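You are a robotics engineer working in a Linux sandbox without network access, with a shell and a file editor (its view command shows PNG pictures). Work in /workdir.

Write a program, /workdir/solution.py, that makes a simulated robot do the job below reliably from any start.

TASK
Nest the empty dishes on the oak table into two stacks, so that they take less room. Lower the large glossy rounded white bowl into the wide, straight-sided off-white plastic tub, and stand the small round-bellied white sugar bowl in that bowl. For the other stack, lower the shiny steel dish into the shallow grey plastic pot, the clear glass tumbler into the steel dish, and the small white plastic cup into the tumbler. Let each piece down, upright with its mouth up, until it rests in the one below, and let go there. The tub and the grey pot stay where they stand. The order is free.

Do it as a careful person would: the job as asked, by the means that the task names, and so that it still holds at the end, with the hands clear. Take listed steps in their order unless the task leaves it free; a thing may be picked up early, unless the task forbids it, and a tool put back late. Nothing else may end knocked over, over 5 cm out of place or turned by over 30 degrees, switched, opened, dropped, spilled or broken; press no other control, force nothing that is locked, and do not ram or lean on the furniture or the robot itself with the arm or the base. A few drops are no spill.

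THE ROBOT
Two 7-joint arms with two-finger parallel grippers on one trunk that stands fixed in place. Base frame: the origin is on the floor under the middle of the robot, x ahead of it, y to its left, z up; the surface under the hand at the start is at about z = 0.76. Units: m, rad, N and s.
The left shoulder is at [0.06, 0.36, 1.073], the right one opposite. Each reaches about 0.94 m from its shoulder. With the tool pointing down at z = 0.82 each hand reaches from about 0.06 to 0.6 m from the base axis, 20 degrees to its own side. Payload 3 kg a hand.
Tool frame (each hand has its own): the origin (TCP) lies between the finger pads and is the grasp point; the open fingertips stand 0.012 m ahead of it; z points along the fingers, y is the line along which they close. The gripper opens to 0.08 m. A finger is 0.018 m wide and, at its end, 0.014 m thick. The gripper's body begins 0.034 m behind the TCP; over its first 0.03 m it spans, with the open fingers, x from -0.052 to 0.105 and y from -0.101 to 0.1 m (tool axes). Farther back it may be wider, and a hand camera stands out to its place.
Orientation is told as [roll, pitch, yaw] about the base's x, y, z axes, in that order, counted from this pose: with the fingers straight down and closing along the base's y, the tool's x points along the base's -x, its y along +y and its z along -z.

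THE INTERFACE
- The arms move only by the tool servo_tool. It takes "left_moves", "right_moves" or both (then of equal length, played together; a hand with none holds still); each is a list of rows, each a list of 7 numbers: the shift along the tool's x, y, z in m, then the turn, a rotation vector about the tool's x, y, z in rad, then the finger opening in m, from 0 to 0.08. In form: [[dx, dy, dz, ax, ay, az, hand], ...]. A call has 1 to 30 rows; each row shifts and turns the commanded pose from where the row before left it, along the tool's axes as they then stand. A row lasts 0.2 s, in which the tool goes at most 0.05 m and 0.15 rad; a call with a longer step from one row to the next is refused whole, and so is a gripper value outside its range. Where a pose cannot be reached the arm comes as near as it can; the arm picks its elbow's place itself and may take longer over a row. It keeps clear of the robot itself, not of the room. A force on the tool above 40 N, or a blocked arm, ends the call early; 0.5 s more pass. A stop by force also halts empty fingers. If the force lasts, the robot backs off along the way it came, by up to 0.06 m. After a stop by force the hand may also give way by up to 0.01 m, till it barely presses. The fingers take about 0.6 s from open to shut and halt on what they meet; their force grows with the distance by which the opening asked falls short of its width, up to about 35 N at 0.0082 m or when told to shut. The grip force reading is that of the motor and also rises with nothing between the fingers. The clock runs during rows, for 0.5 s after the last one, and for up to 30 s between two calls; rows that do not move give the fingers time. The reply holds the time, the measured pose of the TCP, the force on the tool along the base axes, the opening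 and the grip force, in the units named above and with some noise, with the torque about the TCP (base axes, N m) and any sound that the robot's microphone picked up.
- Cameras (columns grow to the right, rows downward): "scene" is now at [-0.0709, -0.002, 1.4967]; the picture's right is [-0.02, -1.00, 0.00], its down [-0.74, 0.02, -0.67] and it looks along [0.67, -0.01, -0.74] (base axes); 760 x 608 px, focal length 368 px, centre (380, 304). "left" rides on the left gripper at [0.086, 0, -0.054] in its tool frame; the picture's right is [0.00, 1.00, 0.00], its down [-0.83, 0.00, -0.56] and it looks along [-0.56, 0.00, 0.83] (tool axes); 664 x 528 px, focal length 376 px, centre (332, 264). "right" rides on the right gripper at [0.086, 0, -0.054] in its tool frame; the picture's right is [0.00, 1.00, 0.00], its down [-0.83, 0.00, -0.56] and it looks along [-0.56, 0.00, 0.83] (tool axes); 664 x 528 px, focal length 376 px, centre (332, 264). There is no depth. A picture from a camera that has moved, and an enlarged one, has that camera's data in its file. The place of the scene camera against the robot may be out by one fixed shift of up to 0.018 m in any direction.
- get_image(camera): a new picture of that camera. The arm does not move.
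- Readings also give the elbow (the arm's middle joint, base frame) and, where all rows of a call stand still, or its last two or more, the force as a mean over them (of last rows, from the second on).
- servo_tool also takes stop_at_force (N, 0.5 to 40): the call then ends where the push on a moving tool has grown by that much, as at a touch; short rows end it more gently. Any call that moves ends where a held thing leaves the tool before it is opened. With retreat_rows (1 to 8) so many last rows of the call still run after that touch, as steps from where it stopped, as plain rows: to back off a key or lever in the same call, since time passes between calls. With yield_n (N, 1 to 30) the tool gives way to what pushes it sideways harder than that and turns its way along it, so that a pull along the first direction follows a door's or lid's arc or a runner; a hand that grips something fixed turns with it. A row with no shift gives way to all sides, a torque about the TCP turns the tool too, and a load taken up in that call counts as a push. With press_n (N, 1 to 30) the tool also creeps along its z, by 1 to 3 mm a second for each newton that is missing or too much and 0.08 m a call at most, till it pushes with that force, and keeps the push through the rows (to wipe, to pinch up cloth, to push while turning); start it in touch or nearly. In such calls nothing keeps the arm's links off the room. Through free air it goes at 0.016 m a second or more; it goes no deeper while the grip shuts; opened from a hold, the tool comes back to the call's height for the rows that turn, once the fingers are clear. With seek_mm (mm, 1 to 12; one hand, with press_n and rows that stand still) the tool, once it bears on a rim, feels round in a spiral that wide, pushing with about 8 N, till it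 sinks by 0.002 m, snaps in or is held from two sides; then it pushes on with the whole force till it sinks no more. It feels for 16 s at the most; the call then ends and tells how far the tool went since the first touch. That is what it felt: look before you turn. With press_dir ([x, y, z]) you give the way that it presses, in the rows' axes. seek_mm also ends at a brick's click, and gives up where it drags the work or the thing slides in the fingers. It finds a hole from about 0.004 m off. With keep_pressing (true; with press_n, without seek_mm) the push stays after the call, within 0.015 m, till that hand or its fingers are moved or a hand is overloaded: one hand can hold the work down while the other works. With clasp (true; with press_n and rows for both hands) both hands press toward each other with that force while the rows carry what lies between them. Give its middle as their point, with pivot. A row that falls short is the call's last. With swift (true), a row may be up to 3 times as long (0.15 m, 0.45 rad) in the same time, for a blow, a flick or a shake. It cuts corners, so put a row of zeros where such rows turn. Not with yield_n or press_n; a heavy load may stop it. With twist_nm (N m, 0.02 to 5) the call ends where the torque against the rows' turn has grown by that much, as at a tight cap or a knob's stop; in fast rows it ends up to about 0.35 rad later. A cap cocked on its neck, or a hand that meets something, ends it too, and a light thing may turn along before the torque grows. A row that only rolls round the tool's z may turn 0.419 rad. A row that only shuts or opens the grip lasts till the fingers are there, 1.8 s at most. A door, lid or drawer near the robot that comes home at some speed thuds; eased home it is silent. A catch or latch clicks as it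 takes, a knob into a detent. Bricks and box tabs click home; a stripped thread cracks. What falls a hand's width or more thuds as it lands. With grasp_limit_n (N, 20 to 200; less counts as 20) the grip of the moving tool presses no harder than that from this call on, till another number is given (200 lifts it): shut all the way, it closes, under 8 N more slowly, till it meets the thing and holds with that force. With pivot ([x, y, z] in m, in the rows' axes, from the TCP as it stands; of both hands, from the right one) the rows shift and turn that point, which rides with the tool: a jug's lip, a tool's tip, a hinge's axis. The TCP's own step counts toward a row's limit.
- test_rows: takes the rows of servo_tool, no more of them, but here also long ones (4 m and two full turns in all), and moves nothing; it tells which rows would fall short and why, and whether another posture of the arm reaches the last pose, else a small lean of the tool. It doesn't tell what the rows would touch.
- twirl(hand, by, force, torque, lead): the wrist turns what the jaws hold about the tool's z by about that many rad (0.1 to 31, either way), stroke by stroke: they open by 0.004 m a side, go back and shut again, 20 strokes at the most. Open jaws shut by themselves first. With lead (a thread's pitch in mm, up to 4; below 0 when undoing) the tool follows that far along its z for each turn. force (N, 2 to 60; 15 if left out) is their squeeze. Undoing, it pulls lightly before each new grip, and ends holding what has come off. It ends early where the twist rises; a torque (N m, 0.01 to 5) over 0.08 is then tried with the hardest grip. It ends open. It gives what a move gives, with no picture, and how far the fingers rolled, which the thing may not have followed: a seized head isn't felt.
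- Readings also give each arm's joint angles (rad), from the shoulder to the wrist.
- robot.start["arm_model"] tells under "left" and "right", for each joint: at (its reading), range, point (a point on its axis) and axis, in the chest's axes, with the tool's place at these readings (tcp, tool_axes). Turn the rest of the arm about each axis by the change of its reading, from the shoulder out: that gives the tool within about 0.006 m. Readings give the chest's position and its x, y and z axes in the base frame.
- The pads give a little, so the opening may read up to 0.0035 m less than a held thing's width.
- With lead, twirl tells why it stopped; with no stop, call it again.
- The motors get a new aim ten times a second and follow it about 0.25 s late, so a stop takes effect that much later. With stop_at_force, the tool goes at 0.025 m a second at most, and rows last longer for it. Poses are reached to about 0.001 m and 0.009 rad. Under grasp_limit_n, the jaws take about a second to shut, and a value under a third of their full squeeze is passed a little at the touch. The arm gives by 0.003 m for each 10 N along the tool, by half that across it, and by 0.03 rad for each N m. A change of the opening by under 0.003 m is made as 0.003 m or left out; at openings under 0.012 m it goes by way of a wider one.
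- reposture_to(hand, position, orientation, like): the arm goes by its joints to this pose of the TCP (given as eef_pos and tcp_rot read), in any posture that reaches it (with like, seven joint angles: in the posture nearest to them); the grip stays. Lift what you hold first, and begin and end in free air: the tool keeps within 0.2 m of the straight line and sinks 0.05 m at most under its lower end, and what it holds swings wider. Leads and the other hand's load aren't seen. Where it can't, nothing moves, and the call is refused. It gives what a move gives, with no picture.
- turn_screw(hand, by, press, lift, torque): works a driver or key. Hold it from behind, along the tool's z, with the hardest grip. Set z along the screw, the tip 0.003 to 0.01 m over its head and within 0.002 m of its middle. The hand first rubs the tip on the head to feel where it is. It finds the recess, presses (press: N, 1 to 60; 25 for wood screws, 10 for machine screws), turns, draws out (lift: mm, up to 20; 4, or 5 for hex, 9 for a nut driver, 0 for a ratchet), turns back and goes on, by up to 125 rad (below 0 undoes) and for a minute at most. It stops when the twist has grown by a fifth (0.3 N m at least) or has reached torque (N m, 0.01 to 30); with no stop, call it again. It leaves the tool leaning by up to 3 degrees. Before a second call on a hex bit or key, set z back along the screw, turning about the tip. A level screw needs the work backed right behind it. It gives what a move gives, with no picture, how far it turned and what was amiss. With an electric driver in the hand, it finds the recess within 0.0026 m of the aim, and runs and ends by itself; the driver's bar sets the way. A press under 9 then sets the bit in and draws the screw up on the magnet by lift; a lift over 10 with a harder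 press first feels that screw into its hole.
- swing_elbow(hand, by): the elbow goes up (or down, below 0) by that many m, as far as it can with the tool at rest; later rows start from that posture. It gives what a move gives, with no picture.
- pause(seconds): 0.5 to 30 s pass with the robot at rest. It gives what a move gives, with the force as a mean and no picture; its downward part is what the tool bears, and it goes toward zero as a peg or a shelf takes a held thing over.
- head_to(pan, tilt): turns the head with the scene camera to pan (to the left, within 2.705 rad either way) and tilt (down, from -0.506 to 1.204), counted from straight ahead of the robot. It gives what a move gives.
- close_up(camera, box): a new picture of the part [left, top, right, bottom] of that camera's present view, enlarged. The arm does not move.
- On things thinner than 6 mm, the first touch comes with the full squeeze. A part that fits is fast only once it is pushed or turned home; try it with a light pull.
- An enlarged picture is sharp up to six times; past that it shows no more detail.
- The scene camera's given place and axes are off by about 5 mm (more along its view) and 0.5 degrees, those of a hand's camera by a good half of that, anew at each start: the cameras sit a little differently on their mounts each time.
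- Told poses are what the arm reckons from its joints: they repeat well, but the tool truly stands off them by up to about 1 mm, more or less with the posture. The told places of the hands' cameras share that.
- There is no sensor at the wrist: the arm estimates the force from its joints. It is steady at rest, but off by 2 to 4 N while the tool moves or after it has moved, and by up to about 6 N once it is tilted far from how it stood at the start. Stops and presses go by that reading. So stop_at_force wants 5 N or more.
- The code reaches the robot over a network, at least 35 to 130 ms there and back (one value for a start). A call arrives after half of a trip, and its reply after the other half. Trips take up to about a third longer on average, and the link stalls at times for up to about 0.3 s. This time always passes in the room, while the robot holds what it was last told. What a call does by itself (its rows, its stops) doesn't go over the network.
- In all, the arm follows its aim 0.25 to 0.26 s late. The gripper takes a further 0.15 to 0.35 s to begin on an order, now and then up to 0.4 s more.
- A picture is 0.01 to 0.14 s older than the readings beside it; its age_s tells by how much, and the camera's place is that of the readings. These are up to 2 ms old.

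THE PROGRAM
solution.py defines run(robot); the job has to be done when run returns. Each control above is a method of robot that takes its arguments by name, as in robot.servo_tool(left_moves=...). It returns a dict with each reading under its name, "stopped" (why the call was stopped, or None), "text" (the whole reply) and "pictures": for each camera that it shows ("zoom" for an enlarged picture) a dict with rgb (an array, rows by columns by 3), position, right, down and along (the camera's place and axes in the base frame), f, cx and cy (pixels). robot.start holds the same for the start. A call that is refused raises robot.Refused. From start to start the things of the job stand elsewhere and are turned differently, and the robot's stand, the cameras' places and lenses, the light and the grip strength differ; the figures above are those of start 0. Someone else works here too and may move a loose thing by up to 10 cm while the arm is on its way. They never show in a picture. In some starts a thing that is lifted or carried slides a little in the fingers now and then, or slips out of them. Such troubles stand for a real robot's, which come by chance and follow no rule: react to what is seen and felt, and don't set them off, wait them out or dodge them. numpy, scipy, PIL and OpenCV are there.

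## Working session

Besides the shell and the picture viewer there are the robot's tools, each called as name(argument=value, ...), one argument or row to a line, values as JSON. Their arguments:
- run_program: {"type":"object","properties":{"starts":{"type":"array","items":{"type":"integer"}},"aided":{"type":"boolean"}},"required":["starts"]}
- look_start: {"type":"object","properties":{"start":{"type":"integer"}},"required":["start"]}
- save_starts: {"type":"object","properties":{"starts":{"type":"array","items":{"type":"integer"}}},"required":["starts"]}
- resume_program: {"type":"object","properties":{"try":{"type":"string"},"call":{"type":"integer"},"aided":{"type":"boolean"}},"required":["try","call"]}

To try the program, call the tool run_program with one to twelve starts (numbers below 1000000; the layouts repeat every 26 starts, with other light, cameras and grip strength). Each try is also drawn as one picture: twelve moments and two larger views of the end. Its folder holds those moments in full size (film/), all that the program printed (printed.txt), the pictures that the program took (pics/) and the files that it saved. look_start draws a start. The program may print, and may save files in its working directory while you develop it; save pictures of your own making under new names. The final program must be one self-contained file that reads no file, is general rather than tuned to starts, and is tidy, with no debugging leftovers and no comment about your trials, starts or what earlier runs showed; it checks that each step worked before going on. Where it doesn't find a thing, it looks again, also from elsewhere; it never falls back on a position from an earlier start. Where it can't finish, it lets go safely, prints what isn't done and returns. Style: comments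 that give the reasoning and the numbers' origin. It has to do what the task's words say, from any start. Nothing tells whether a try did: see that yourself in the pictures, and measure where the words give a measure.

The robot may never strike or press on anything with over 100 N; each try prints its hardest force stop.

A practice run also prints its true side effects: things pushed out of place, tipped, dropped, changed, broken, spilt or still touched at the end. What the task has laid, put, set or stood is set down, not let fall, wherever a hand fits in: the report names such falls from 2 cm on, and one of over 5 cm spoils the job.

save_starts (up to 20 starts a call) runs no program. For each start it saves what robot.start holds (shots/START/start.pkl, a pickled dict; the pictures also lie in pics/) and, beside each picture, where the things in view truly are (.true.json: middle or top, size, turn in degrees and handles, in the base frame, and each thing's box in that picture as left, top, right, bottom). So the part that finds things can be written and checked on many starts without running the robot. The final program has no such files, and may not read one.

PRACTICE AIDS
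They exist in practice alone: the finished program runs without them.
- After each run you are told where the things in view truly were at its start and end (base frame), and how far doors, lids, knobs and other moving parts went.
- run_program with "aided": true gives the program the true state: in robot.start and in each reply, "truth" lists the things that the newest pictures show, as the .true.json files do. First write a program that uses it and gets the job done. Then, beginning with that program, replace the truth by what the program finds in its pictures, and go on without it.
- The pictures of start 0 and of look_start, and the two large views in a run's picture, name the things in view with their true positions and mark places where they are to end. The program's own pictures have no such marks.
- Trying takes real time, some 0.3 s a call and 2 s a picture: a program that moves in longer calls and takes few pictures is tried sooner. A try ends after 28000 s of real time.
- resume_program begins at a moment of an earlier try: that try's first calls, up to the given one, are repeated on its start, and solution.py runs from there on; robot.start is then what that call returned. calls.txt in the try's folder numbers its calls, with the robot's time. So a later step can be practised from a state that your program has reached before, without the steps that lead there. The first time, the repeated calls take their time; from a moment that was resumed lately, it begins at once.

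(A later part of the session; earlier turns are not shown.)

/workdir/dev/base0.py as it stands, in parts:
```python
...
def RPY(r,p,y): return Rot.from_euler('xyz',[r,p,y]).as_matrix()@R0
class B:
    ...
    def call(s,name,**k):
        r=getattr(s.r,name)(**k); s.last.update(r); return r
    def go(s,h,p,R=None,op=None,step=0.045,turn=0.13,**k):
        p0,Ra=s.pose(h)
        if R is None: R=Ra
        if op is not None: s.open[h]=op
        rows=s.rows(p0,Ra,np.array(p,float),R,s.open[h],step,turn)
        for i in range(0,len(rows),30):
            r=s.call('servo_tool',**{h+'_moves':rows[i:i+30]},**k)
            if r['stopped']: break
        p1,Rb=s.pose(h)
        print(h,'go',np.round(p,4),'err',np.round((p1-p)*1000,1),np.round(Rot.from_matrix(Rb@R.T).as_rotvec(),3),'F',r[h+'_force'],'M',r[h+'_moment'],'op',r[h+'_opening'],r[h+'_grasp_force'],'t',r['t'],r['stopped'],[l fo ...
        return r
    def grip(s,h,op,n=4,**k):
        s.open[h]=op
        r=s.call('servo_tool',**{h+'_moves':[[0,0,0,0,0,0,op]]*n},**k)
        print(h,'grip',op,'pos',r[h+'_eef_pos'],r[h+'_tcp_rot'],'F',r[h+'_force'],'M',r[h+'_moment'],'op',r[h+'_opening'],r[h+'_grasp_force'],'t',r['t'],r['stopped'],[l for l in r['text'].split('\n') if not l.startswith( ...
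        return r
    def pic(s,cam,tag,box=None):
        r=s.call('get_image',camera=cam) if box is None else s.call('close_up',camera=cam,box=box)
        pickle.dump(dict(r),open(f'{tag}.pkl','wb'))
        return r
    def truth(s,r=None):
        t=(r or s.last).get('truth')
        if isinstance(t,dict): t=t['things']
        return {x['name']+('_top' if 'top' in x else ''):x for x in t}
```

```bash
cd /workdir; sed -E 's/\[?"(left|right) joints allow[^"]*"\]?//; s/the commanded pose now[^"]*//g' runs/004_start0/printed.txt | cut -c1-230 | head -48; ls runs/004_start0/pics; cat > dev/mont.py <<'E'
import sys,pickle,cv2,numpy as np
def load(f):
    if f.endswith('.pkl'):
        d=pickle.load(open(f,'rb')); p=list(d['pictures'].values())[0]; return p['rgb'][:,:,::-1].copy()
    return cv2.imread(f)
def mont(ims,cols,out,h=528):
    ims=[cv2.resize(i,(int(h*1.25),h),interpolation=cv2.INTER_AREA) for i in ims]
    while len(ims)%cols: ims.append(ims[0]*0)
    cv2.imwrite(out,np.vstack([np.hstack(ims[i:i+cols]) for i in range(0,len(ims),cols)]))
if __name__=='__main__':
    mont([load(f) for f in sys.argv[4:]],int(sys.argv[2]),sys.argv[1],int(sys.argv[3]))
E
cd runs/004_start0; python3 ../../dev/mont.py ../../pics/a.png 3 480 hand_x.pkl hand_y.pkl hand_y_zoom.pkl hand_y_shut.pkl own_shut.pkl tumbler_above.pkl;  python3 ../../dev/mont.py ../../pics/b.png 3 480 tumbler_side.pkl coindish_side.pkl plasticcup_side.pkl tumbler_up.pkl coindish_up.pkl plasticcup_up.pkl
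```

```text
right go [ 0.5  -0.16  1.1 ] err [-0.2  0.8  0.1] [ 0.001 -0.003  0.002] F [0.9, 0.3, 0.4] M [0.1, 0.08, -0.22] op 0.08 0.1 t 2.2 None 
right go [ 0.48 -0.08  1.02] err [ 0.4 -0.6  0.3] [-0.001  0.005  0.001] F [-0.7, 0.8, 2.4] M [-0.14, -0.14, -0.22] op 0.08 0.0 t 4.2 None 
left go [0.48 0.2  0.98] err [-1.1  0.1  0.6] [0.001 0.    0.   ] F [-1.5, 1.3, 1.5] M [-0.1, -0.08, -0.11] op 0.08 0.0 t 5.8 None 
left go [0.48 0.2  0.98] err [ 1.3 -0.1 -0.3] [ 0.002  0.002 -0.005] F [-0.3, -1.0, 0.8] M [-0.09, 0.15, 0.04] op 0.08 0.0 t 8.9 None 
left grip 0.0 pos [0.4812, 0.2, 0.9801] [-0.002, 0.003, -1.572] F [-0.2, -0.3, 1.2] M [-0.26, 0.15, -0.08] op 0.0 26.8 t 11.4 None 
left grip 0.04 pos [0.4812, 0.2, 0.9801] [-0.002, 0.003, -1.572] F [-0.2, -0.4, 1.2] M [-0.26, 0.13, -0.08] op 0.04 0.1 t 13.7 None 
left go [0.394 0.199 0.98 ] err [-0.2  0.  -0.1] [ 0.    -0.003  0.004] F [-0.2, 0.6, -0.6] M [-0.02, -0.12, -0.15] op 0.03 0.1 t 16.8 None 
left go [0.394 0.199 0.924] err [-0.2 -0.2  0.3] [ 0.    -0.002  0.   ] F [-0.9, 0.7, 1.1] M [-0.2, 0.08, -0.06] op 0.03 0.1 t 17.7 None 
left go [0.394 0.199 0.844] err [-0.7 -0.7 -0.9] [-0.003  0.003  0.   ] F [-0.9, 1.3, 0.8] M [-0.15, 0.06, -0.08] op 0.03 0.0 t 19.3 None 
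left grip 0.0 pos [0.3943, 0.1974, 0.8449] [-0.016, 0.0, 0.002] F [-0.4, 0.4, 4.0] M [-0.63, 0.15, -0.2] op 0.005 21.0 t 21.8 None 
left grip 0.0 pos [0.3943, 0.1975, 0.8449] [-0.016, 0.0, 0.002] F [-0.6, 0.4, 3.8] M [-0.61, 0.14, -0.2] op 0.005 20.7 t 22.9 None 
{'name': 'tumbler', 'centre': [0.394, 0.161, 0.806], 'size': [0.08, 0.078, 0.092], 'yaw': 68.0, 'tilt': 1, 'foot_top_z': [0.76, 0.853]}
left go [0.394 0.199 0.98 ] err [-0.2 -1.3 -1.3] [ 0.009  0.002 -0.   ] F [-1.3, 0.9, -2.0] M [-0.08, -0.23, -0.38] op 0.0048 19.5 t 24.5 None 
{'name': 'tumbler', 'centre': [0.393, 0.163, 0.938], 'size': [0.08, 0.078, 0.092], 'yaw': 68.0, 'tilt': 4, 'foot_top_z': [0.889, 0.987]}
left go [0.518 0.17  1.026] err [-0.5 -0.7 -0.7] [ 0.004 -0.004 -0.   ] F [-0.6, 0.9, -2.4] M [-0.28, 0.08, -0.25] op 0.0041 20.6 t 27.7 None 
[-0.6, 0.8, -2.1] [-0.2, 0.19, -0.21]
{'name': 'tumbler', 'centre': [0.483, 0.17, 0.983], 'size': [0.08, 0.078, 0.092], 'yaw': -18.0, 'tilt': 3, 'foot_top_z': [0.935, 1.032]}
left go [0.394 0.199 0.98 ] err [ 0.5 -0.1 -0.3] [-0.004  0.     0.   ] F [-0.4, 0.3, -2.2] M [0.04, -0.07, -0.02] op 0.0041 21.0 t 32.6 None 
left go [0.394 0.199 0.864] err [-0.1  0.9  1.2] [0.002 0.    0.002] F [-1.1, 0.2, -1.6] M [-0.06, -0.09, -0.06] op 0.0041 21.1 t 33.9 None 
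left go [0.394 0.199 0.834] err [ 0.1  0.2 16.1] [0.002 0.    0.002] F [-1.3, 0.5, -2.3] M [0.03, -0.08, -0.17] op 0.0041 20.2 t 35.9 stopped in row 7 (left hand): the force on the tool changed by as much as was asked; "stopped in
left grip 0.03 pos [0.3942, 0.1992, 0.85] [0.002, 0.0, 0.002] F [-1.4, 0.9, 0.7] M [-0.11, -0.1, -0.1] op 0.0301 0.1 t 37.6 None 
left go [0.394 0.199 0.98 ] err [-0.5 -0.5 -0.4] [ 0.    -0.002  0.002] F [-1.1, 0.8, -0.6] M [-0.04, -0.11, -0.21] op 0.0301 0.1 t 38.8 None 
left go [0.539 0.461 0.98 ] err [ 0.8 -0.9  0.1] [0.002 0.    0.002] F [-0.5, 1.4, 0.4] M [-0.34, 0.06, -0.14] op 0.0301 0.0 t 41.5 None 
left go [0.539 0.461 0.878] err [-0.4  0.6  0.9] [ 0.002  0.003 -0.007] F [-0.7, 1.5, 0.6] M [-0.15, -0.11, -0.18] op 0.0301 0.1 t 43.4 None 
left go [0.539 0.461 0.798] err [ 0.5  0.  -0.3] [ 0.002 -0.003  0.001] F [-2.5, 0.1, 1.5] M [-0.14, -0.15, -0.14] op 0.0301 0.0 t 45.0 None 
left grip 0.0 pos [0.5395, 0.4612, 0.7977] [0.0, -0.003, 0.001] F [-0.8, 0.1, 1.0] M [0.04, -0.13, -0.25] op 0.0 18.7 t 46.7 None 
left grip 0.0 pos [0.5395, 0.4612, 0.7977] [0.0, -0.003, 0.001] F [-0.9, 0.2, 1.1] M [0.03, -0.15, -0.22] op 0.0 18.0 t 47.8 None 
{'name': 'coin dish', 'centre': [0.489, 0.392, 0.778], 'size': [0.11, 0.107, 0.036], 'yaw': -65.0, 'tilt': 0, 'foot_top_z': [0.76, 0.796]}
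left go [0.539 0.461 0.98 ] err [-0.6  0.2 -0.6] [ 0.    -0.005  0.001] F [-1.3, 0.9, 0.3] M [-0.25, -0.14, -0.27] op 0.0 17.7 t 49.8 None 
{'name': 'coin dish', 'centre': [0.489, 0.392, 0.778], 'size': [0.11, 0.107, 0.036], 'yaw': -65.0, 'tilt': 0, 'foot_top_z': [0.76, 0.796]}
left go [0.532 0.17  0.998] err [1.1 0.2 0.6] [-0.004  0.007 -0.003] F [-1.2, 0.5, 0.5] M [-0.14, 0.21, -0.07] op 0.0 18.3 t 53.0 None 
[-1.9, 1.1, 0.4] [-0.06, 0.1, -0.14]
{'name': 'coin dish', 'centre': [0.489, 0.392, 0.778], 'size': [0.11, 0.107, 0.036], 'yaw': -65.0, 'tilt': 0, 'foot_top_z': [0.76, 0.796]}
left go [0.539 0.461 0.98 ] err [ 0.  -0.1  0.3] [0.001 0.    0.   ] F [-1.6, -0.6, 1.0] M [-0.06, -0.2, -0.13] op 0.0 18.6 t 57.8 None 
left go [0.539 0.461 0.818] err [ 0.4 -0.2 -0.5] [ 0.001 -0.    -0.002] F [-1.1, 0.4, 0.7] M [-0.11, -0.06, -0.06] op 0.0 19.0 t 59.5 None 
left go [0.539 0.461 0.788] err [0.2 0.1 0. ] [ 0.001 -0.    -0.002] F [-0.8, 0.9, 1.3] M [-0.24, -0.12, -0.01] op 0.0 18.4 t 62.1 None 
left grip 0.03 pos [0.5392, 0.4612, 0.788] [0.001, 0.0, -0.002] F [-0.9, 0.7, 1.3] M [-0.19, -0.15, -0.02] op 0.03 0.1 t 64.0 None 
left go [0.539 0.461 0.98 ] err [-0.1  0.8  0.3] [ 0.001 -0.    -0.002] F [-0.2, 0.7, -0.2] M [-0.23, 0.13, -0.22] op 0.03 0.0 t 65.5 None 
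left go [0.253 0.116 0.98 ] err [ 1.5 -1.2  0.7] [0.    0.    0.006] F [-0.5, 1.6, -0.9] M [-0.07, 0.13, -0.19] op 0.03 0.0 t 68.2 None 
left go [0.253 0.116 0.922] err [0.5 0.4 0.2] [-0.007 -0.002 -0.003] F [-2.1, -0.2, 0.9] M [-0.03, -0.12, -0.14] op 0.03 0.0 t 69.4 None 
left go [0.253 0.116 0.842] err [ 0.  -0.4 -0.2] [ 0.005  0.002 -0.002] F [-1.4, 0.0, 0.0] M [-0.09, -0.04, -0.02] op 0.03 0.0 t 71.0 None 
left grip 0.0 pos [0.2539, 0.1142, 0.8441] [-0.009, -0.002, -0.003] F [-1.4, 1.1, 7.2] M [-0.54, 0.05, -0.3] op 0.0052 21.0 t 73.3 None 
left grip 0.0 pos [0.2539, 0.1142, 0.844] [-0.009, -0.002, -0.003] F [-1.8, 1.4, 7.5] M [-0.55, 0.03, -0.32] op 0.0052 21.3 t 74.4 None 
{'name': 'plastic cup', 'centre': [0.254, 0.085, 0.806], 'size': [0.068, 0.066, 0.09], 'yaw': -14.0, 'tilt': 2, 'foot_top_z': [0.759, 0.853]}
left go [0.253 0.116 0.98 ] err [-0.7  0.2 -1.1] [0.01  0.003 0.004] F [-0.1, 0.1, -1.1] M [-0.03, 0.05, -0.54] op 0.0047 19.6 t 76.0 None 
{'name': 'plastic cup', 'centre': [0.253, 0.09, 0.937], 'size': [0.068, 0.066, 0.09], 'yaw': -14.0, 'tilt': 6, 'foot_top_z': [0.888, 0.986]}
left go [0.512 0.17  1.025] err [ 0.2 -0.8 -1. ] [ 0.003 -0.    -0.   ] F [-1.2, 0.7, 0.0] M [-0.28, 0.01, -0.29] op 0.0047 19.3 t 79.3 None 
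[-1.0, 0.8, 0.1] [-0.28, 0.04, -0.29]
000_left.json
000_left.png
000_right.json
000_right.png
000_scene.json
000_scene.png
005_right.json
005_right.png
007_right.json
007_right.png
008_zoom.json
008_zoom.png
011_zoom.json
011_zoom.png
012_left.json
012_left.png
017_left.json
017_left.png
022_left.json
022_left.png
024_left.json
024_left.png
028_zoom.json
028_zoom.png
038_left.json
038_left.png
043_left.json
043_left.png
045_left.json
045_left.png
049_zoom.json
049_zoom.png
059_left.json
059_left.png
064_left.json
064_left.png
067_left.json
067_left.png
070_zoom.json
070_zoom.png
```

View /workdir/pics/a.png

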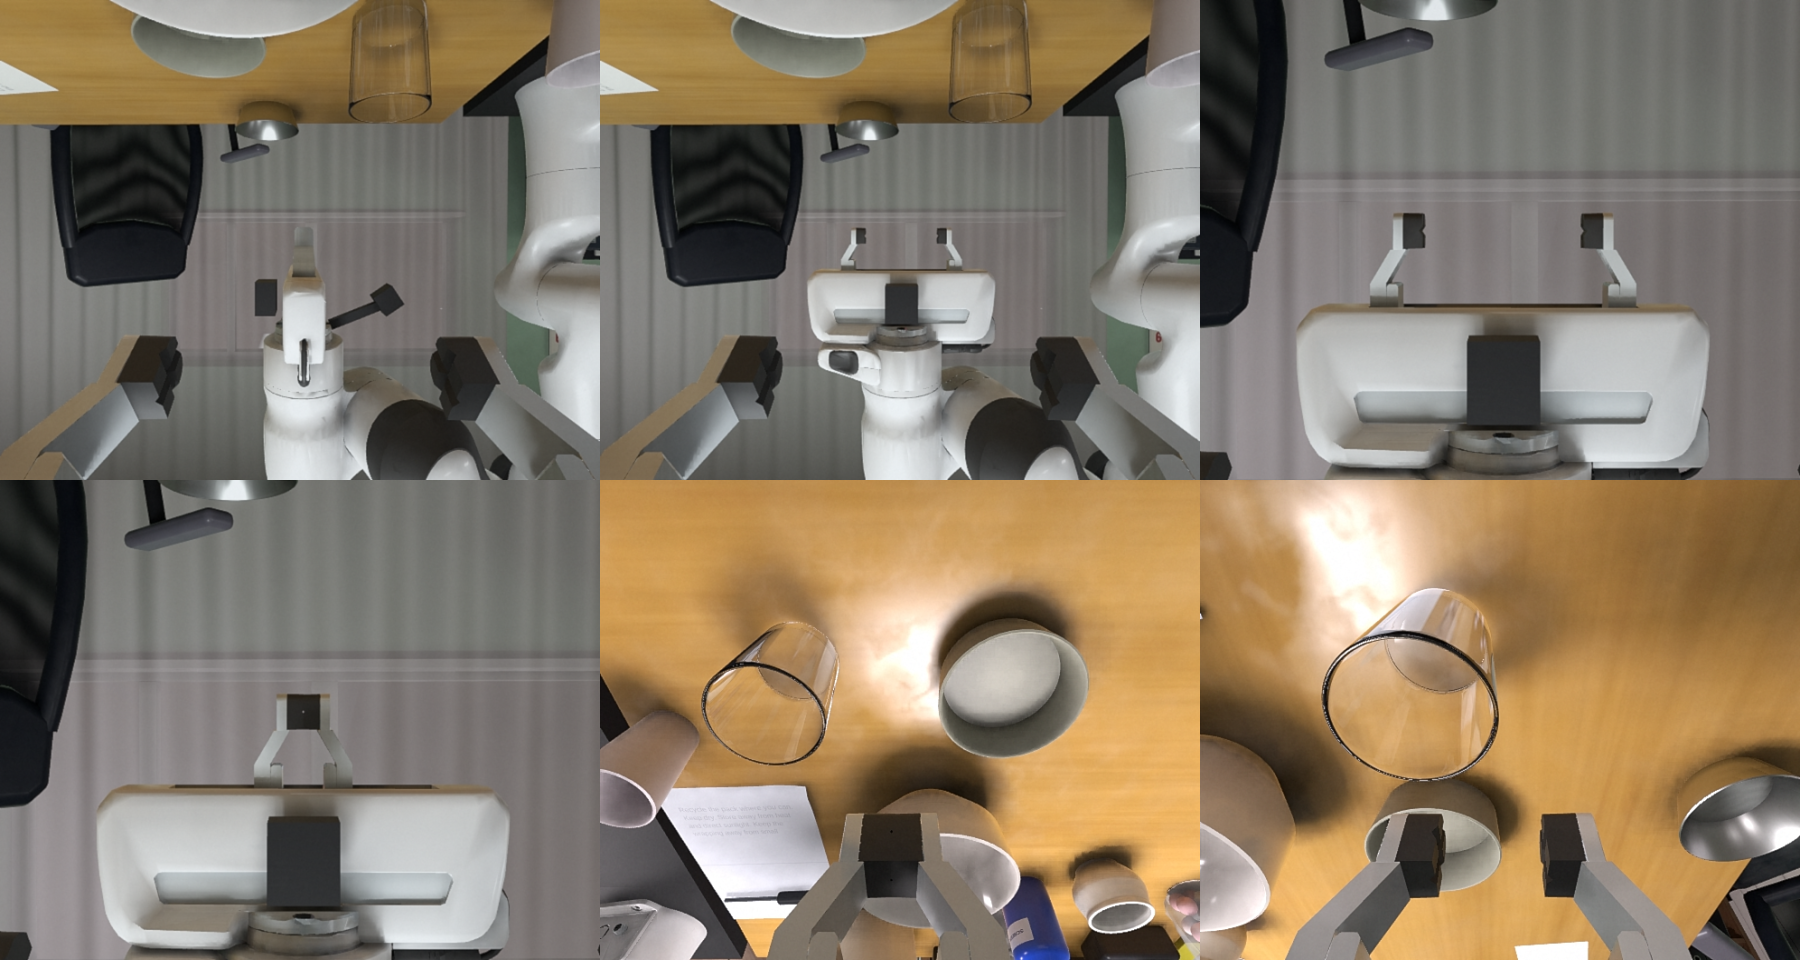

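View /workdir/pics/b.png

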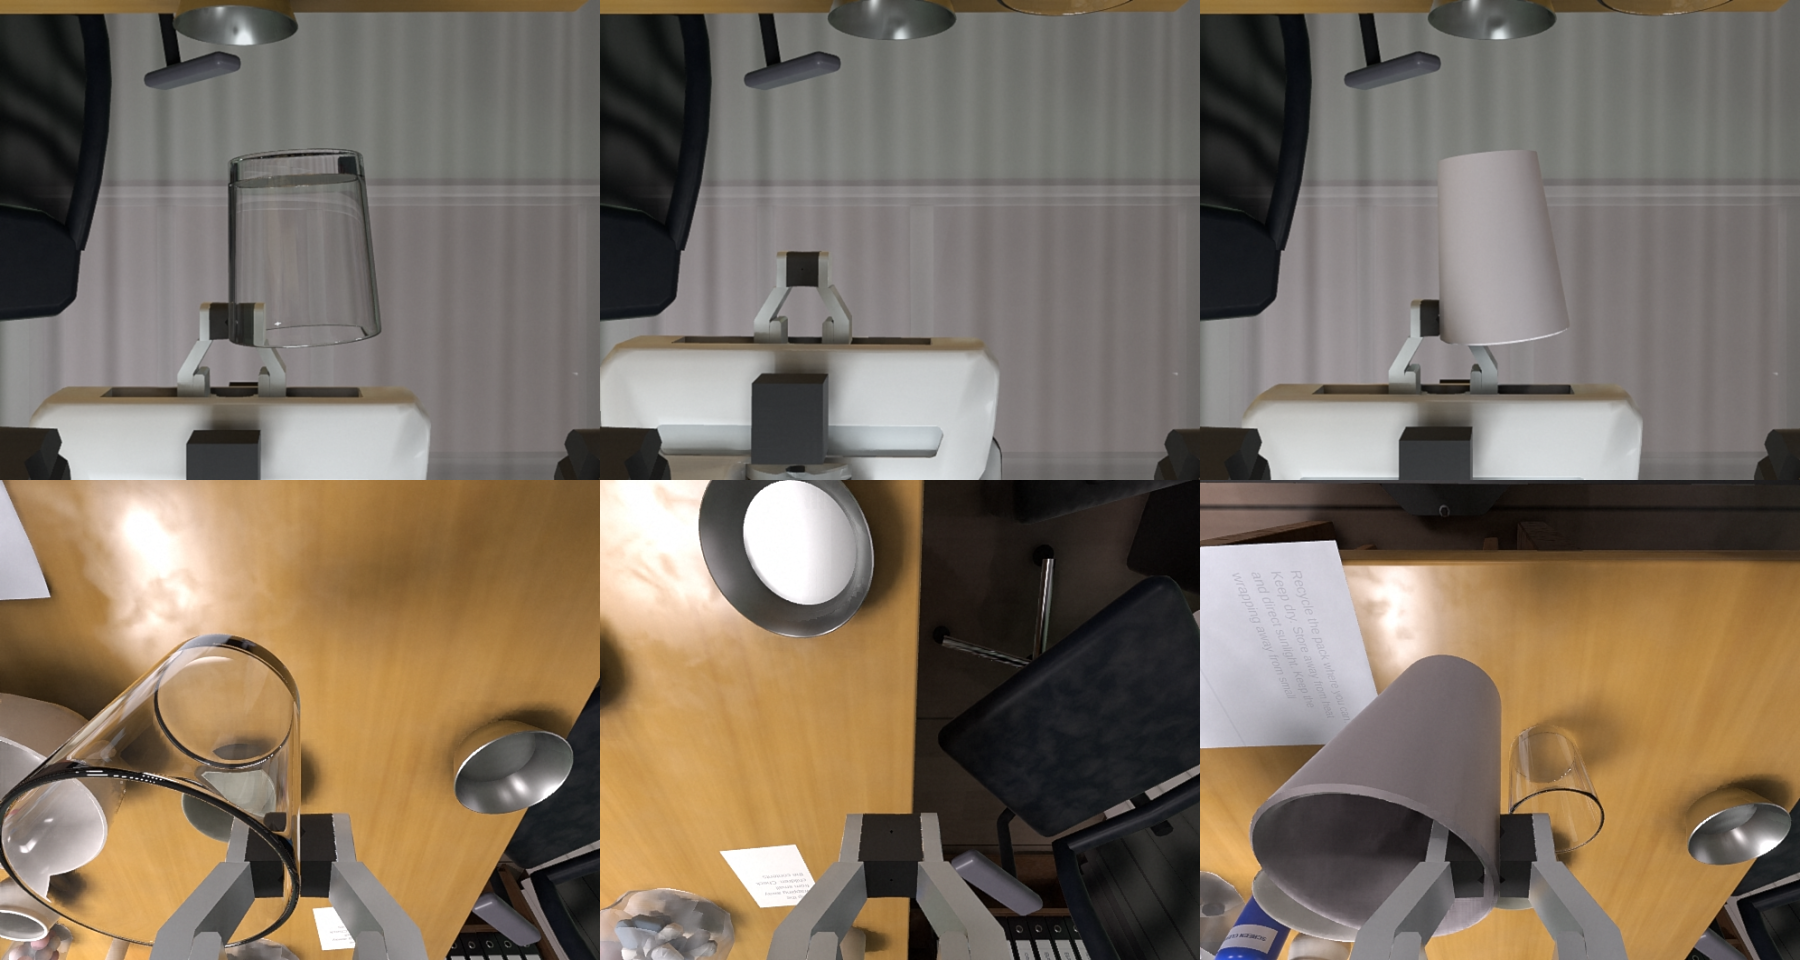

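```bash
cd /workdir; python3 - <<'E'
s=open('dev/base0.py').read()
s=s.replace("""r['stopped'],[l for l in r['text'].split('\\n') if not l.startswith(('left_','right_','t:','chest','head'))])""","""[l[:120] for l in r['text'].split('\\n') if not l.startswith(('left_','right_','t:','chest','head','left joints','right joints'))])""")
open('dev/base0.py','w').write(s)
E
cat > dev/e3.py <<'E'
def tilt(R,a): return R@Rot.from_rotvec([a,0,0]).as_matrix()
def show(b,h,o,items):
    sg=1 if h=='left' else -1
    for name,R,hh,dep,lean in items:
        tag=name.replace(' ','')
        c=np.array(b.T[name]['centre'] if name in b.T else b.T['shelf lid_top']['top'])
        for k in range(2):
            p=np.array([c[0],c[1]+sg*R,0.76+hh-dep+0.012])
            Rg=tilt(RPY(0,0,0),sg*lean)
            b.go(h,[p[0],p[1],0.98],RPY(0,0,0),op=0.03)
            b.go(h,p-Rg[:,2]*0.06,Rg)
            T=b.truth(b.pic(h,tag+'_above')); 
            c2=np.array(T[name]['centre']) if name in T else c
            if np.linalg.norm(c2[:2]-c[:2])<0.003: break
            c=c2
        b.go(h,p,Rg,step=0.02)
        b.grip(h,0.0,1,grasp_limit_n=200)
        b.grip(h,0.0,3)
        print(b.truth(b.pic(h,tag+'_grip')).get(name))
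        b.go(h,[p[0],p[1],0.98],Rg,step=0.03)
        print(b.truth(b.pic(h,tag+'_up')).get(name))
        b.go(h,[0.48+R,sg*0.17,0.98+hh/2],tilt(RPY(0,0,-sg*np.pi/2),sg*lean),step=0.03)
        r=b.call('pause',seconds=1); print(r[h+'_force'],r[h+'_moment'])
        print(b.truth(b.pic(o,tag+'_side',[142,114,522,414])).get(name))
        b.go(h,[p[0],p[1],0.98],Rg,step=0.03)
        b.go(h,p+[0,0,0.025],Rg,step=0.03)
        b.go(h,p+[0,0,-0.01],Rg,step=0.003,stop_at_force=6)
        b.grip(h,0.03,4)
        b.go(h,[p[0],p[1],0.98],RPY(0,0,0))
def run(robot):
    b=B(robot)
    b.T=b.truth(robot.start)
    b.go('right',[0.50,-0.16,1.10],RPY(0,-0.5,0.8))
    b.go('right',[0.48,-0.08,1.02],RPY(0,-0.98,np.pi/2))
    show(b,'left','right',[('coin dish',0.052,0.036,0.010,0.4),('sugar bowl',0.034,0.065,0.012,0.0),('plastic pot',0.057,0.04,0.018,0.0)])
    b.go('left',[0.5,0.3,1.1],RPY(0,0,0))
    b.go('right',[0.50,-0.2,1.10],RPY(0,-0.5,0.8))
    b.go('right',[0.45,-0.3,1.10],RPY(0,0,0))
    b.go('left',[0.50,0.16,1.10],RPY(0,-0.5,-0.8))
    b.go('left',[0.48,0.10,1.02],RPY(0,-0.98,-np.pi/2))
    show(b,'right','left',[('bowl',0.081,0.09,0.02,0.05),('plastic tub',0.080,0.075,0.02,0.05)])
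E
cat dev/base0.py dev/e3.py > solution.py
```

```text
(no output)
```

run_program(
  starts=[3],
  aided=true,
)

```text
start 3: the program ran to its end; ended at 137 s after 92 calls; force stops 1, the hardest at 116 N; side effects: big carton was pushed out of place; big carton left flap was changed; picture: runs/005_start3/film.png
truly, at the start (base frame, m): bowl middle [0.496, -0.05, 0.805], turned 161.0 degrees; white tub top [0.429, -0.29, 0.763], turned -90.0 degrees; sugar bowl middle [0.707, 0.187, 0.792], turned -116.0 degrees; desk bowl top [0.496, -0.05, 0.764], turned 161.0 degrees; coin dish middle [0.716, 0.473, 0.778], turned 100.0 degrees; shelf lid top [0.509, 0.152, 0.764], turned -176.0 degrees; tumbler middle [0.538, 0.289, 0.806], turned -112.0 degrees; coin dish top [0.716, 0.473, 0.762], turned 100.0 degrees; plastic cup middle [0.271, 0.3, 0.805], turned 22.0 degrees; shelf tumbler top [0.538, 0.289, 0.772], turned -112.0 degrees; cleaner bottle middle [0.661, -0.151, 0.84], turned -80.0 degrees; plastic pot middle [0.509, 0.152, 0.78], turned -176.0 degrees; silver tinsel bag middle [0.644, -0.264, 0.817]; screwdriver middle [0.297, -0.165, 0.768], turned -86.0 degrees; big carton left flap middle [0.75, -0.376, 1.035], turned to 140.8 degrees (shut 0.0, open 260.0); plastic tub middle [0.429, -0.29, 0.798], turned -90.0 degrees
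truly, at the end (base frame, m): bowl middle [0.505, -0.058, 0.805], turned 154.0 degrees; white tub top [0.429, -0.291, 0.763], turned -90.0 degrees; sugar bowl middle [0.708, 0.184, 0.792], turned -115.0 degrees; desk bowl top [0.505, -0.058, 0.764], turned 154.0 degrees; coin dish middle [0.718, 0.472, 0.778], turned 103.0 degrees; shelf lid top [0.509, 0.152, 0.764], turned -176.0 degrees; tumbler middle [0.539, 0.289, 0.806], turned -111.0 degrees; coin dish top [0.718, 0.472, 0.762], turned 103.0 degrees; plastic cup middle [0.271, 0.3, 0.805], turned 22.0 degrees; plastic tub middle [0.429, -0.291, 0.798], turned -90.0 degrees; small speaker middle [0.57, -0.358, 0.815], turned -90.0 degrees; plastic pot middle [0.509, 0.152, 0.78], turned -176.0 degrees; big carton left flap middle [0.697, -0.441, 1.043], turned to 132.5 degrees (shut 0.0, open 260.0); silver tinsel bag middle [0.644, -0.264, 0.817]; screwdriver middle [0.297, -0.165, 0.768], turned -86.0 degrees; cleaner bottle middle [0.661, -0.151, 0.84], turned -80.0 degrees
truly, parts that move: big carton left flap turns from 0 (shut) to 260 (open) degrees: 140.8 at the start, 132.5 to 149.1 on the way, 132.5 at the end
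[-0.012 -0.002  0.002] F [0.7, -0.7, 0.9] M [0.2, 0.11, -0.07] op 0.03 0.1 t 116.0 ['stops so far: 1, the hardest at 116 N']
right go [ 0.429 -0.37   0.827] err [0.6 0.2 0.1] [ 0.006  0.002 -0.004] F [0.7, -1.0, 1.6] M [0.15, 0.03, -0.1] op 0.03 0.2 t 117.2 ['stops so far: 1, the hardest at 116 N']
right grip 0.0 pos [0.4289, -0.3697, 0.828] [0.066, 0.003, -0.004] F [0.1, -1.6, 3.0] M [0.54, 0.03, -0.05] op 0.005 31.9 t 118.6 ['stops so far: 1, the hardest at 116 N']
right grip 0.0 pos [0.4288, -0.3697, 0.8281] [0.066, 0.003, -0.004] F [0.1, -1.8, 3.0] M [0.56, 0.02, -0.07] op 0.005 32.3 t 119.7 ['stops so far: 1, the hardest at 116 N']
{'name': 'plastic tub', 'centre': [0.429, -0.29, 0.798], 'size': [0.166, 0.162, 0.075], 'yaw': -90.0, 'tilt': 0, 'foot_top_z': [0.76, 0.836]}
right go [ 0.429 -0.37   0.98 ] err [ 0.3  1.4 -0.4] [-0.015 -0.002  0.005] F [1.1, -0.1, -1.8] M [-0.05, 0.16, -0.08] op 0.0047 31.9 t 121.5 ['stops so far: 1, the hardest at 116 N']
{'name': 'plastic tub', 'centre': [0.429, -0.291, 0.945], 'size': [0.166, 0.162, 0.075], 'yaw': -90.0, 'tilt': 4, 'foot_top_z': [0.901, 0.988]}
right go [ 0.56   -0.17    1.0175] err [0.8 0.2 0. ] [ 0.01  -0.001 -0.009] F [0.2, -1.6, -1.2] M [0.24, -0.01, -0.13] op 0.0047 31.7 t 124.7 ['stops so far: 1, the hardest at 116 N']
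[0.2, -1.6, -1.4] [0.25, -0.02, -0.12]
{'name': 'plastic tub', 'centre': [0.483, -0.169, 0.984], 'size': [0.166, 0.162, 0.075], 'yaw': 0.0, 'tilt': 3, 'foot_top_z': [0.941, 1.028]}
right go [ 0.429 -0.37   0.98 ] err [ 1.5 -1.2  0.3] [-0.001  0.003  0.003] F [0.3, -1.0, -0.6] M [0.08, 0.08, -0.09] op 0.0047 31.2 t 129.4 ['stops so far: 1, the hardest at 116 N']
right go [ 0.429 -0.37   0.852] err [ 0.2 -0.5  0.4] [-0.003 -0.002  0.006] F [1.1, -0.4, -0.8] M [0.14, 0.07, -0.06] op 0.0047 32.2 t 131.2 ['stops so far: 1, the hardest at 116 N']
right go [ 0.429 -0.37   0.817] err [ 1.   1.  12.8] [ 0.013 -0.    -0.003] F [2.3, -0.3, 2.3] M [0.56, 0.25, -0.11] op 0.005 32.3 t 133.8 ['stops so far: 1, the hardest at 116 N', 'stopped in row 11 (right hand): the force on the tool changed by as much as was asked; the commanded pose now lies on th']
right grip 0.03 pos [0.4296, -0.3694, 0.829] [0.047, 0.001, -0.002] F [1.5, -2.0, 0.5] M [0.32, 0.16, -0.05] op 0.03 0.1 t 135.6 ['stops so far: 1, the hardest at 116 N']
right go [ 0.429 -0.37   0.98 ] err [-0.8 -0.6  0. ] [ 0.007 -0.002 -0.004] F [1.2, -0.7, 0.5] M [0.14, 0.14, 0.02] op 0.03 0.0 t 136.9 ['stops so far: 1, the hardest at 116 N']
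```

```bash
cd /workdir; grep -n -m3 "hardest" runs/005_start3/printed.txt | cut -c1-500; sed -E "s/'stops so far[^']*'//; s/the commanded pose now[^']*//g; s/'size': [^]]*\], //" runs/005_start3/printed.txt | grep -E "^\{|grip|^\[|stopp|reach" | cut -c1-210 | head -44; cd runs/005_start3;  python3 ../../dev/mont.py ../../pics/a.png 3 480 coindish_side.pkl sugarbowl_side.pkl plasticpot_side.pkl bowl_side.pkl plastictub_side.pkl bowl_up.pkl
```

```text
37:left go [0.509 0.209 0.794] err [ 1.3 -0.9 22.6] [ 0.019 -0.012  0.003] F [0.4, 0.3, 1.4] M [0.26, -0.04, 0.15] op 0.0302 0.1 t 62.1 ['stops so far: 1, the hardest at 116 N', 'stopped in row 4 (left hand): the force on the tool passed its limit at 116 N (the readings are from after the stop); th']
38:left grip 0.0 pos [0.5104, 0.2083, 0.817] [0.012, -0.014, 0.004] F [1.2, 1.1, 1.9] M [0.2, 0.14, 0.11] op 0.0 23.8 t 64.0 ['stops so far: 1, the hardest at 116 N']
39:left grip 0.0 pos [0.5103, 0.2083, 0.817] [0.012, -0.012, 0.003] F [0.9, 1.1, 2.3] M [0.23, 0.11, 0.1] op 0.0 23.8 t 65.2 ['stops so far: 1, the hardest at 116 N']
left grip 0.0 pos [0.7155, 0.5256, 0.7981] [-0.396, 0.005, 0.0] F [1.4, -0.8, 1.9] M [0.51, 0.15, -0.04] op 0.0025 31.9 t 11.3 []
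left grip 0.0 pos [0.7156, 0.5256, 0.7981] [-0.396, 0.005, 0.0] F [1.5, -0.9, 1.6] M [0.51, 0.16, -0.05] op 0.0025 32.1 t 12.4 []
{'name': 'coin dish', 'centre': [0.718, 0.472, 0.779], 'yaw': 102.0, 'tilt': 2, 'foot_top_z': [0.759, 0.799]}
{'name': 'coin dish', 'centre': [0.718, 0.472, 0.961], 'yaw': 103.0, 'tilt': 2, 'foot_top_z': [0.94, 0.982]}
[0.3, 0.2, -0.1] [0.19, 0.06, -0.03]
{'name': 'coin dish', 'centre': [0.479, 0.167, 0.979], 'yaw': 13.0, 'tilt': 1, 'foot_top_z': [0.96, 0.999]}
left go [0.716 0.525 0.788] err [-0.3  0.8  9.6] [ 0.    -0.002  0.003] F [2.1, -0.5, -0.2] M [0.36, 0.22, -0.1] op 0.0025 31.5 t 28.3 ['stopped in row 11 (left hand): the force on the tool changed by as much a
left grip 0.03 pos [0.7158, 0.5258, 0.7976] [-0.399, 0.007, 0.004] F [2.2, -0.1, -0.4] M [0.34, 0.27, 0.13] op 0.0305 0.0 t 30.0 []
left grip 0.0 pos [0.7069, 0.2209, 0.8248] [0.003, 0.003, 0.007] F [0.9, 0.0, 1.9] M [0.3, 0.17, -0.06] op 0.0063 32.1 t 38.6 []
left grip 0.0 pos [0.707, 0.221, 0.8248] [0.003, 0.003, 0.007] F [0.8, 0.2, 1.6] M [0.26, 0.15, -0.05] op 0.0063 32.0 t 39.8 []
{'name': 'sugar bowl', 'centre': [0.708, 0.185, 0.793], 'yaw': -115.0, 'tilt': 1, 'foot_top_z': [0.76, 0.826]}
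{'name': 'sugar bowl', 'centre': [0.706, 0.186, 0.949], 'yaw': -116.0, 'tilt': 1, 'foot_top_z': [0.915, 0.983]}
[-0.5, -0.3, -1.3] [0.23, 0.02, 0.12]
{'name': 'sugar bowl', 'centre': [0.478, 0.17, 0.979], 'yaw': 154.0, 'tilt': 1, 'foot_top_z': [0.946, 1.013]}
left go [0.707 0.221 0.815] err [0.6 0.2 9.7] [-0.     0.003  0.007] F [-0.4, -1.2, -1.0] M [0.41, 0.05, 0.12] op 0.0063 32.3 t 54.1 ['stopped in row 11 (left hand): the force on the tool changed by as much as 
left grip 0.03 pos [0.7076, 0.2212, 0.8247] [0.0, 0.002, 0.007] F [-0.5, -0.9, 0.4] M [0.34, 0.09, 0.13] op 0.0302 0.0 t 55.9 []
left go [0.509 0.209 0.794] err [ 1.3 -0.9 22.6] [ 0.019 -0.012  0.003] F [0.4, 0.3, 1.4] M [0.26, -0.04, 0.15] op 0.0302 0.1 t 62.1 [, 'stopped in row 4 (left hand): the force on the tool passed its limit at 1
left grip 0.0 pos [0.5104, 0.2083, 0.817] [0.012, -0.014, 0.004] F [1.2, 1.1, 1.9] M [0.2, 0.14, 0.11] op 0.0 23.8 t 64.0 []
left grip 0.0 pos [0.5103, 0.2083, 0.817] [0.012, -0.012, 0.003] F [0.9, 1.1, 2.3] M [0.23, 0.11, 0.1] op 0.0 23.8 t 65.2 []
{'name': 'plastic pot', 'centre': [0.509, 0.152, 0.78], 'yaw': -176.0, 'tilt': 0, 'foot_top_z': [0.76, 0.8]}
{'name': 'plastic pot', 'centre': [0.509, 0.152, 0.78], 'yaw': -176.0, 'tilt': 0, 'foot_top_z': [0.76, 0.8]}
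[1.5, 1.0, 0.1] [0.18, 0.47, -0.14]
{'name': 'plastic pot', 'centre': [0.509, 0.152, 0.78], 'yaw': -176.0, 'tilt': 0, 'foot_top_z': [0.76, 0.8]}
left go [0.509 0.209 0.784] err [-0.4 -0.4 33.5] [ 0.004 -0.002  0.   ] F [1.1, 0.7, 2.2] M [0.26, 0.38, 0.15] op 0.0 24.1 t 77.9 [, 'stopped in row 3 (left hand): the force on the tool changed by as much as wa
left grip 0.03 pos [0.5086, 0.2086, 0.8176] [0.004, -0.002, 0.0] F [0.9, 1.0, 2.0] M [0.22, 0.35, 0.14] op 0.03 0.1 t 79.7 []
right grip 0.0 pos [0.4966, -0.1308, 0.8425] [0.07, -0.007, 0.002] F [0.5, 0.8, 2.7] M [0.55, -0.06, -0.06] op 0.0045 32.0 t 95.7 []
right grip 0.0 pos [0.4964, -0.1308, 0.8426] [0.07, -0.007, 0.0] F [0.3, 0.6, 3.1] M [0.57, -0.07, -0.06] op 0.0045 31.6 t 96.8 []
{'name': 'bowl', 'centre': [0.504, -0.052, 0.806], 'yaw': 155.0, 'tilt': 1, 'foot_top_z': [0.759, 0.852]}
{'name': 'bowl', 'centre': [0.505, -0.054, 0.935], 'yaw': 155.0, 'tilt': 6, 'foot_top_z': [0.88, 0.99]}
[0.3, -0.9, -2.0] [0.11, -0.13, -0.11]
{'name': 'bowl', 'centre': [0.486, -0.162, 0.983], 'yaw': -115.0, 'tilt': 4, 'foot_top_z': [0.93, 1.036]}
right go [ 0.496 -0.131  0.832] err [-0.2 -0.5 16.2] [ 0.013 -0.005 -0.007] F [1.0, -1.2, -1.3] M [0.12, 0.16, -0.06] op 0.004 32.1 t 110.2 [, 'stopped in row 9 (right hand): the force on the tool changed by as
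right grip 0.03 pos [0.4959, -0.1312, 0.8482] [0.05, 0.0, 0.0] F [1.2, 0.3, 0.1] M [0.1, 0.19, -0.04] op 0.03 0.1 t 112.0 []
right grip 0.0 pos [0.4289, -0.3697, 0.828] [0.066, 0.003, -0.004] F [0.1, -1.6, 3.0] M [0.54, 0.03, -0.05] op 0.005 31.9 t 118.6 []
right grip 0.0 pos [0.4288, -0.3697, 0.8281] [0.066, 0.003, -0.004] F [0.1, -1.8, 3.0] M [0.56, 0.02, -0.07] op 0.005 32.3 t 119.7 []
{'name': 'plastic tub', 'centre': [0.429, -0.29, 0.798], 'yaw': -90.0, 'tilt': 0, 'foot_top_z': [0.76, 0.836]}
{'name': 'plastic tub', 'centre': [0.429, -0.291, 0.945], 'yaw': -90.0, 'tilt': 4, 'foot_top_z': [0.901, 0.988]}
[0.2, -1.6, -1.4] [0.25, -0.02, -0.12]
{'name': 'plastic tub', 'centre': [0.483, -0.169, 0.984], 'yaw': 0.0, 'tilt': 3, 'foot_top_z': [0.941, 1.028]}
right go [ 0.429 -0.37   0.817] err [ 1.   1.  12.8] [ 0.013 -0.    -0.003] F [2.3, -0.3, 2.3] M [0.56, 0.25, -0.11] op 0.005 32.3 t 133.8 [, 'stopped in row 11 (right hand): the force on the tool changed by as
right grip 0.03 pos [0.4296, -0.3694, 0.829] [0.047, 0.001, -0.002] F [1.5, -2.0, 0.5] M [0.32, 0.16, -0.05] op 0.03 0.1 t 135.6 []
```

View /workdir/pics/a.png

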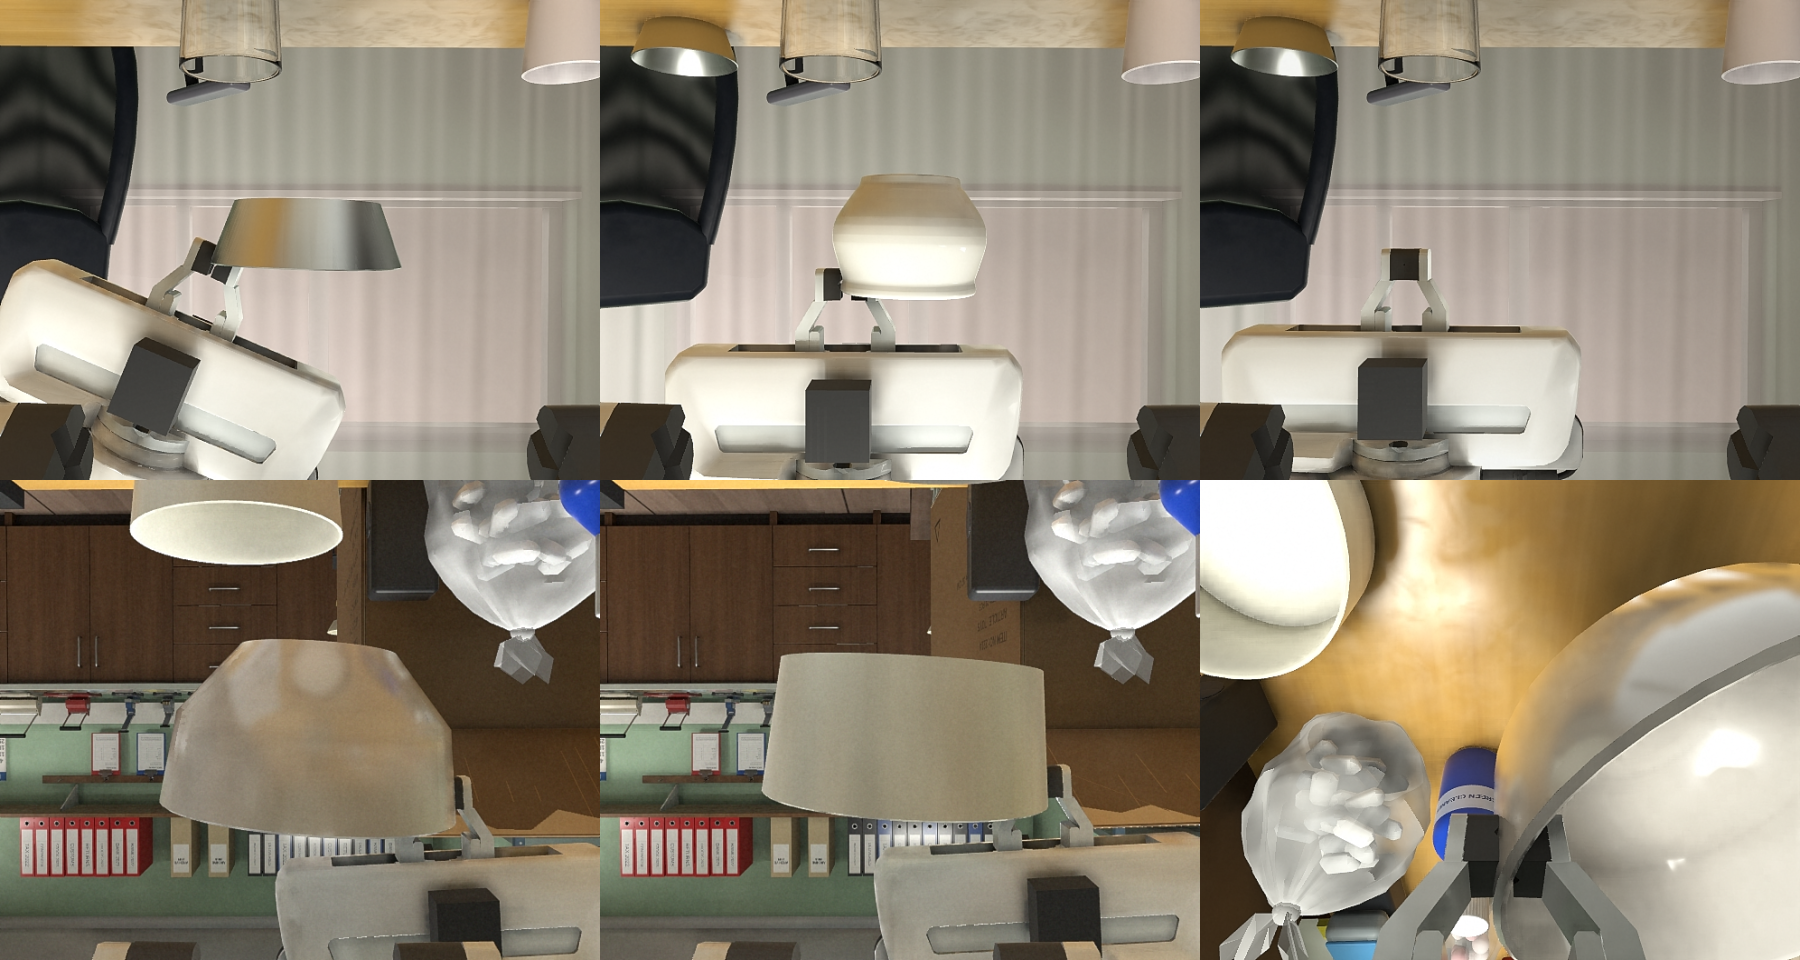

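```bash
cd /workdir/runs/005_start3; ls film; python3 ../../dev/mont.py ../../pics/a.png 3 480 film/0[0178]* film/09* film/11*; python3 - <<'E'
import pickle
for t in ['coindish_above','coindish_side','sugarbowl_above','plasticpot_side','bowl_above','bowl_side','plastictub_above','plastictub_side']:
    d=pickle.load(open(t+'.pkl','rb')); print(t,list(d.keys())[:6],[ (x['name'],x['centre']) for x in d['truth'] if 'carton' in x['name']])
E
grep -E "^right go" printed.txt | cut -c1-170 | head -8
```

```text
00_0s.png
01_12s.png
02_25s.png
03_38s.png
04_51s.png
05_64s.png
06_77s.png
07_89s.png
08_102s.png
09_115s.png
10_129s.png
11_137s.png
coindish_above ['stopped', 'text', 'taken', 'truth', 'pictures'] []
coindish_side ['stopped', 'text', '1.75 times; it has an f, cx and cy of its own', 'truth', 'pictures'] []
sugarbowl_above ['stopped', 'text', 'taken', 'truth', 'pictures'] []
plasticpot_side ['stopped', 'text', '1.75 times; it has an f, cx and cy of its own', 'truth', 'pictures'] []
bowl_above ['stopped', 'text', 'taken', 'truth', 'pictures'] []
bowl_side ['stopped', 'text', '1.75 times; it has an f, cx and cy of its own', 'truth', 'pictures'] [('big carton left flap', [0.75, -0.376, 1.035])]
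plastictub_above ['stopped', 'text', 'taken', 'truth', 'pictures'] []
plastictub_side ['stopped', 'text', '1.75 times; it has an f, cx and cy of its own', 'truth', 'pictures'] [('big carton left flap', [0.809, -0.361, 1.027])]
right go [ 0.5  -0.16  1.1 ] err [-0.3 -0.2  0.1] [-0.001  0.001 -0.001] F [1.1, -0.1, 0.6] M [0.0, 0.2, 0.02] op 0.08 0.2 t 2.4 []
right go [ 0.48 -0.08  1.02] err [0.4 0.  0.2] [ 0.003 -0.001 -0.001] F [0.6, 0.0, 0.8] M [-0.03, -0.04, 0.02] op 0.08 0.1 t 4.4 []
right go [ 0.5 -0.2  1.1] err [-0.5  0.2 -0.3] [-0.002  0.002 -0.004] F [0.5, -0.1, 1.0] M [0.01, 0.16, -0.04] op 0.08 0.0 t 84.5 ['stops so far: 1, the hardest at 116 N'
right go [ 0.45 -0.3   1.1 ] err [ 0.7 -0.6  0.3] [-0.002 -0.003  0.004] F [1.2, -0.7, -0.7] M [0.12, 0.17, -0.11] op 0.08 0.1 t 86.6 ['stops so far: 1, the hardest at 11
right go [ 0.496 -0.131  0.98 ] err [0.3 0.1 0.4] [ 0.004  0.002 -0.003] F [0.2, -1.4, 1.3] M [0.33, 0.04, 0.01] op 0.0295 0.0 t 92.2 ['stops so far: 1, the hardest at 11
right go [ 0.496  -0.134   0.9019] err [-0.1 -0.4  0.7] [-0.004  0.    -0.002] F [0.9, -0.5, 1.2] M [0.17, 0.05, -0.02] op 0.0295 0.0 t 93.2 ['stops so far: 1, the hardes
right go [ 0.496 -0.131  0.842] err [ 0.2  0.8 -0.7] [ 0.004 -0.    -0.002] F [0.1, -1.4, 0.4] M [0.28, 0.05, -0.08] op 0.0295 0.1 t 94.6 ['stops so far: 1, the hardest a
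right go [ 0.496 -0.131  0.98 ] err [ 0.3  1.9 -1.6] [-0.021  0.002  0.002] F [1.5, -1.1, -1.7] M [-0.01, 0.16, -0.08] op 0.004 31.7 t 98.5 ['stops so far: 1, the hardest
```

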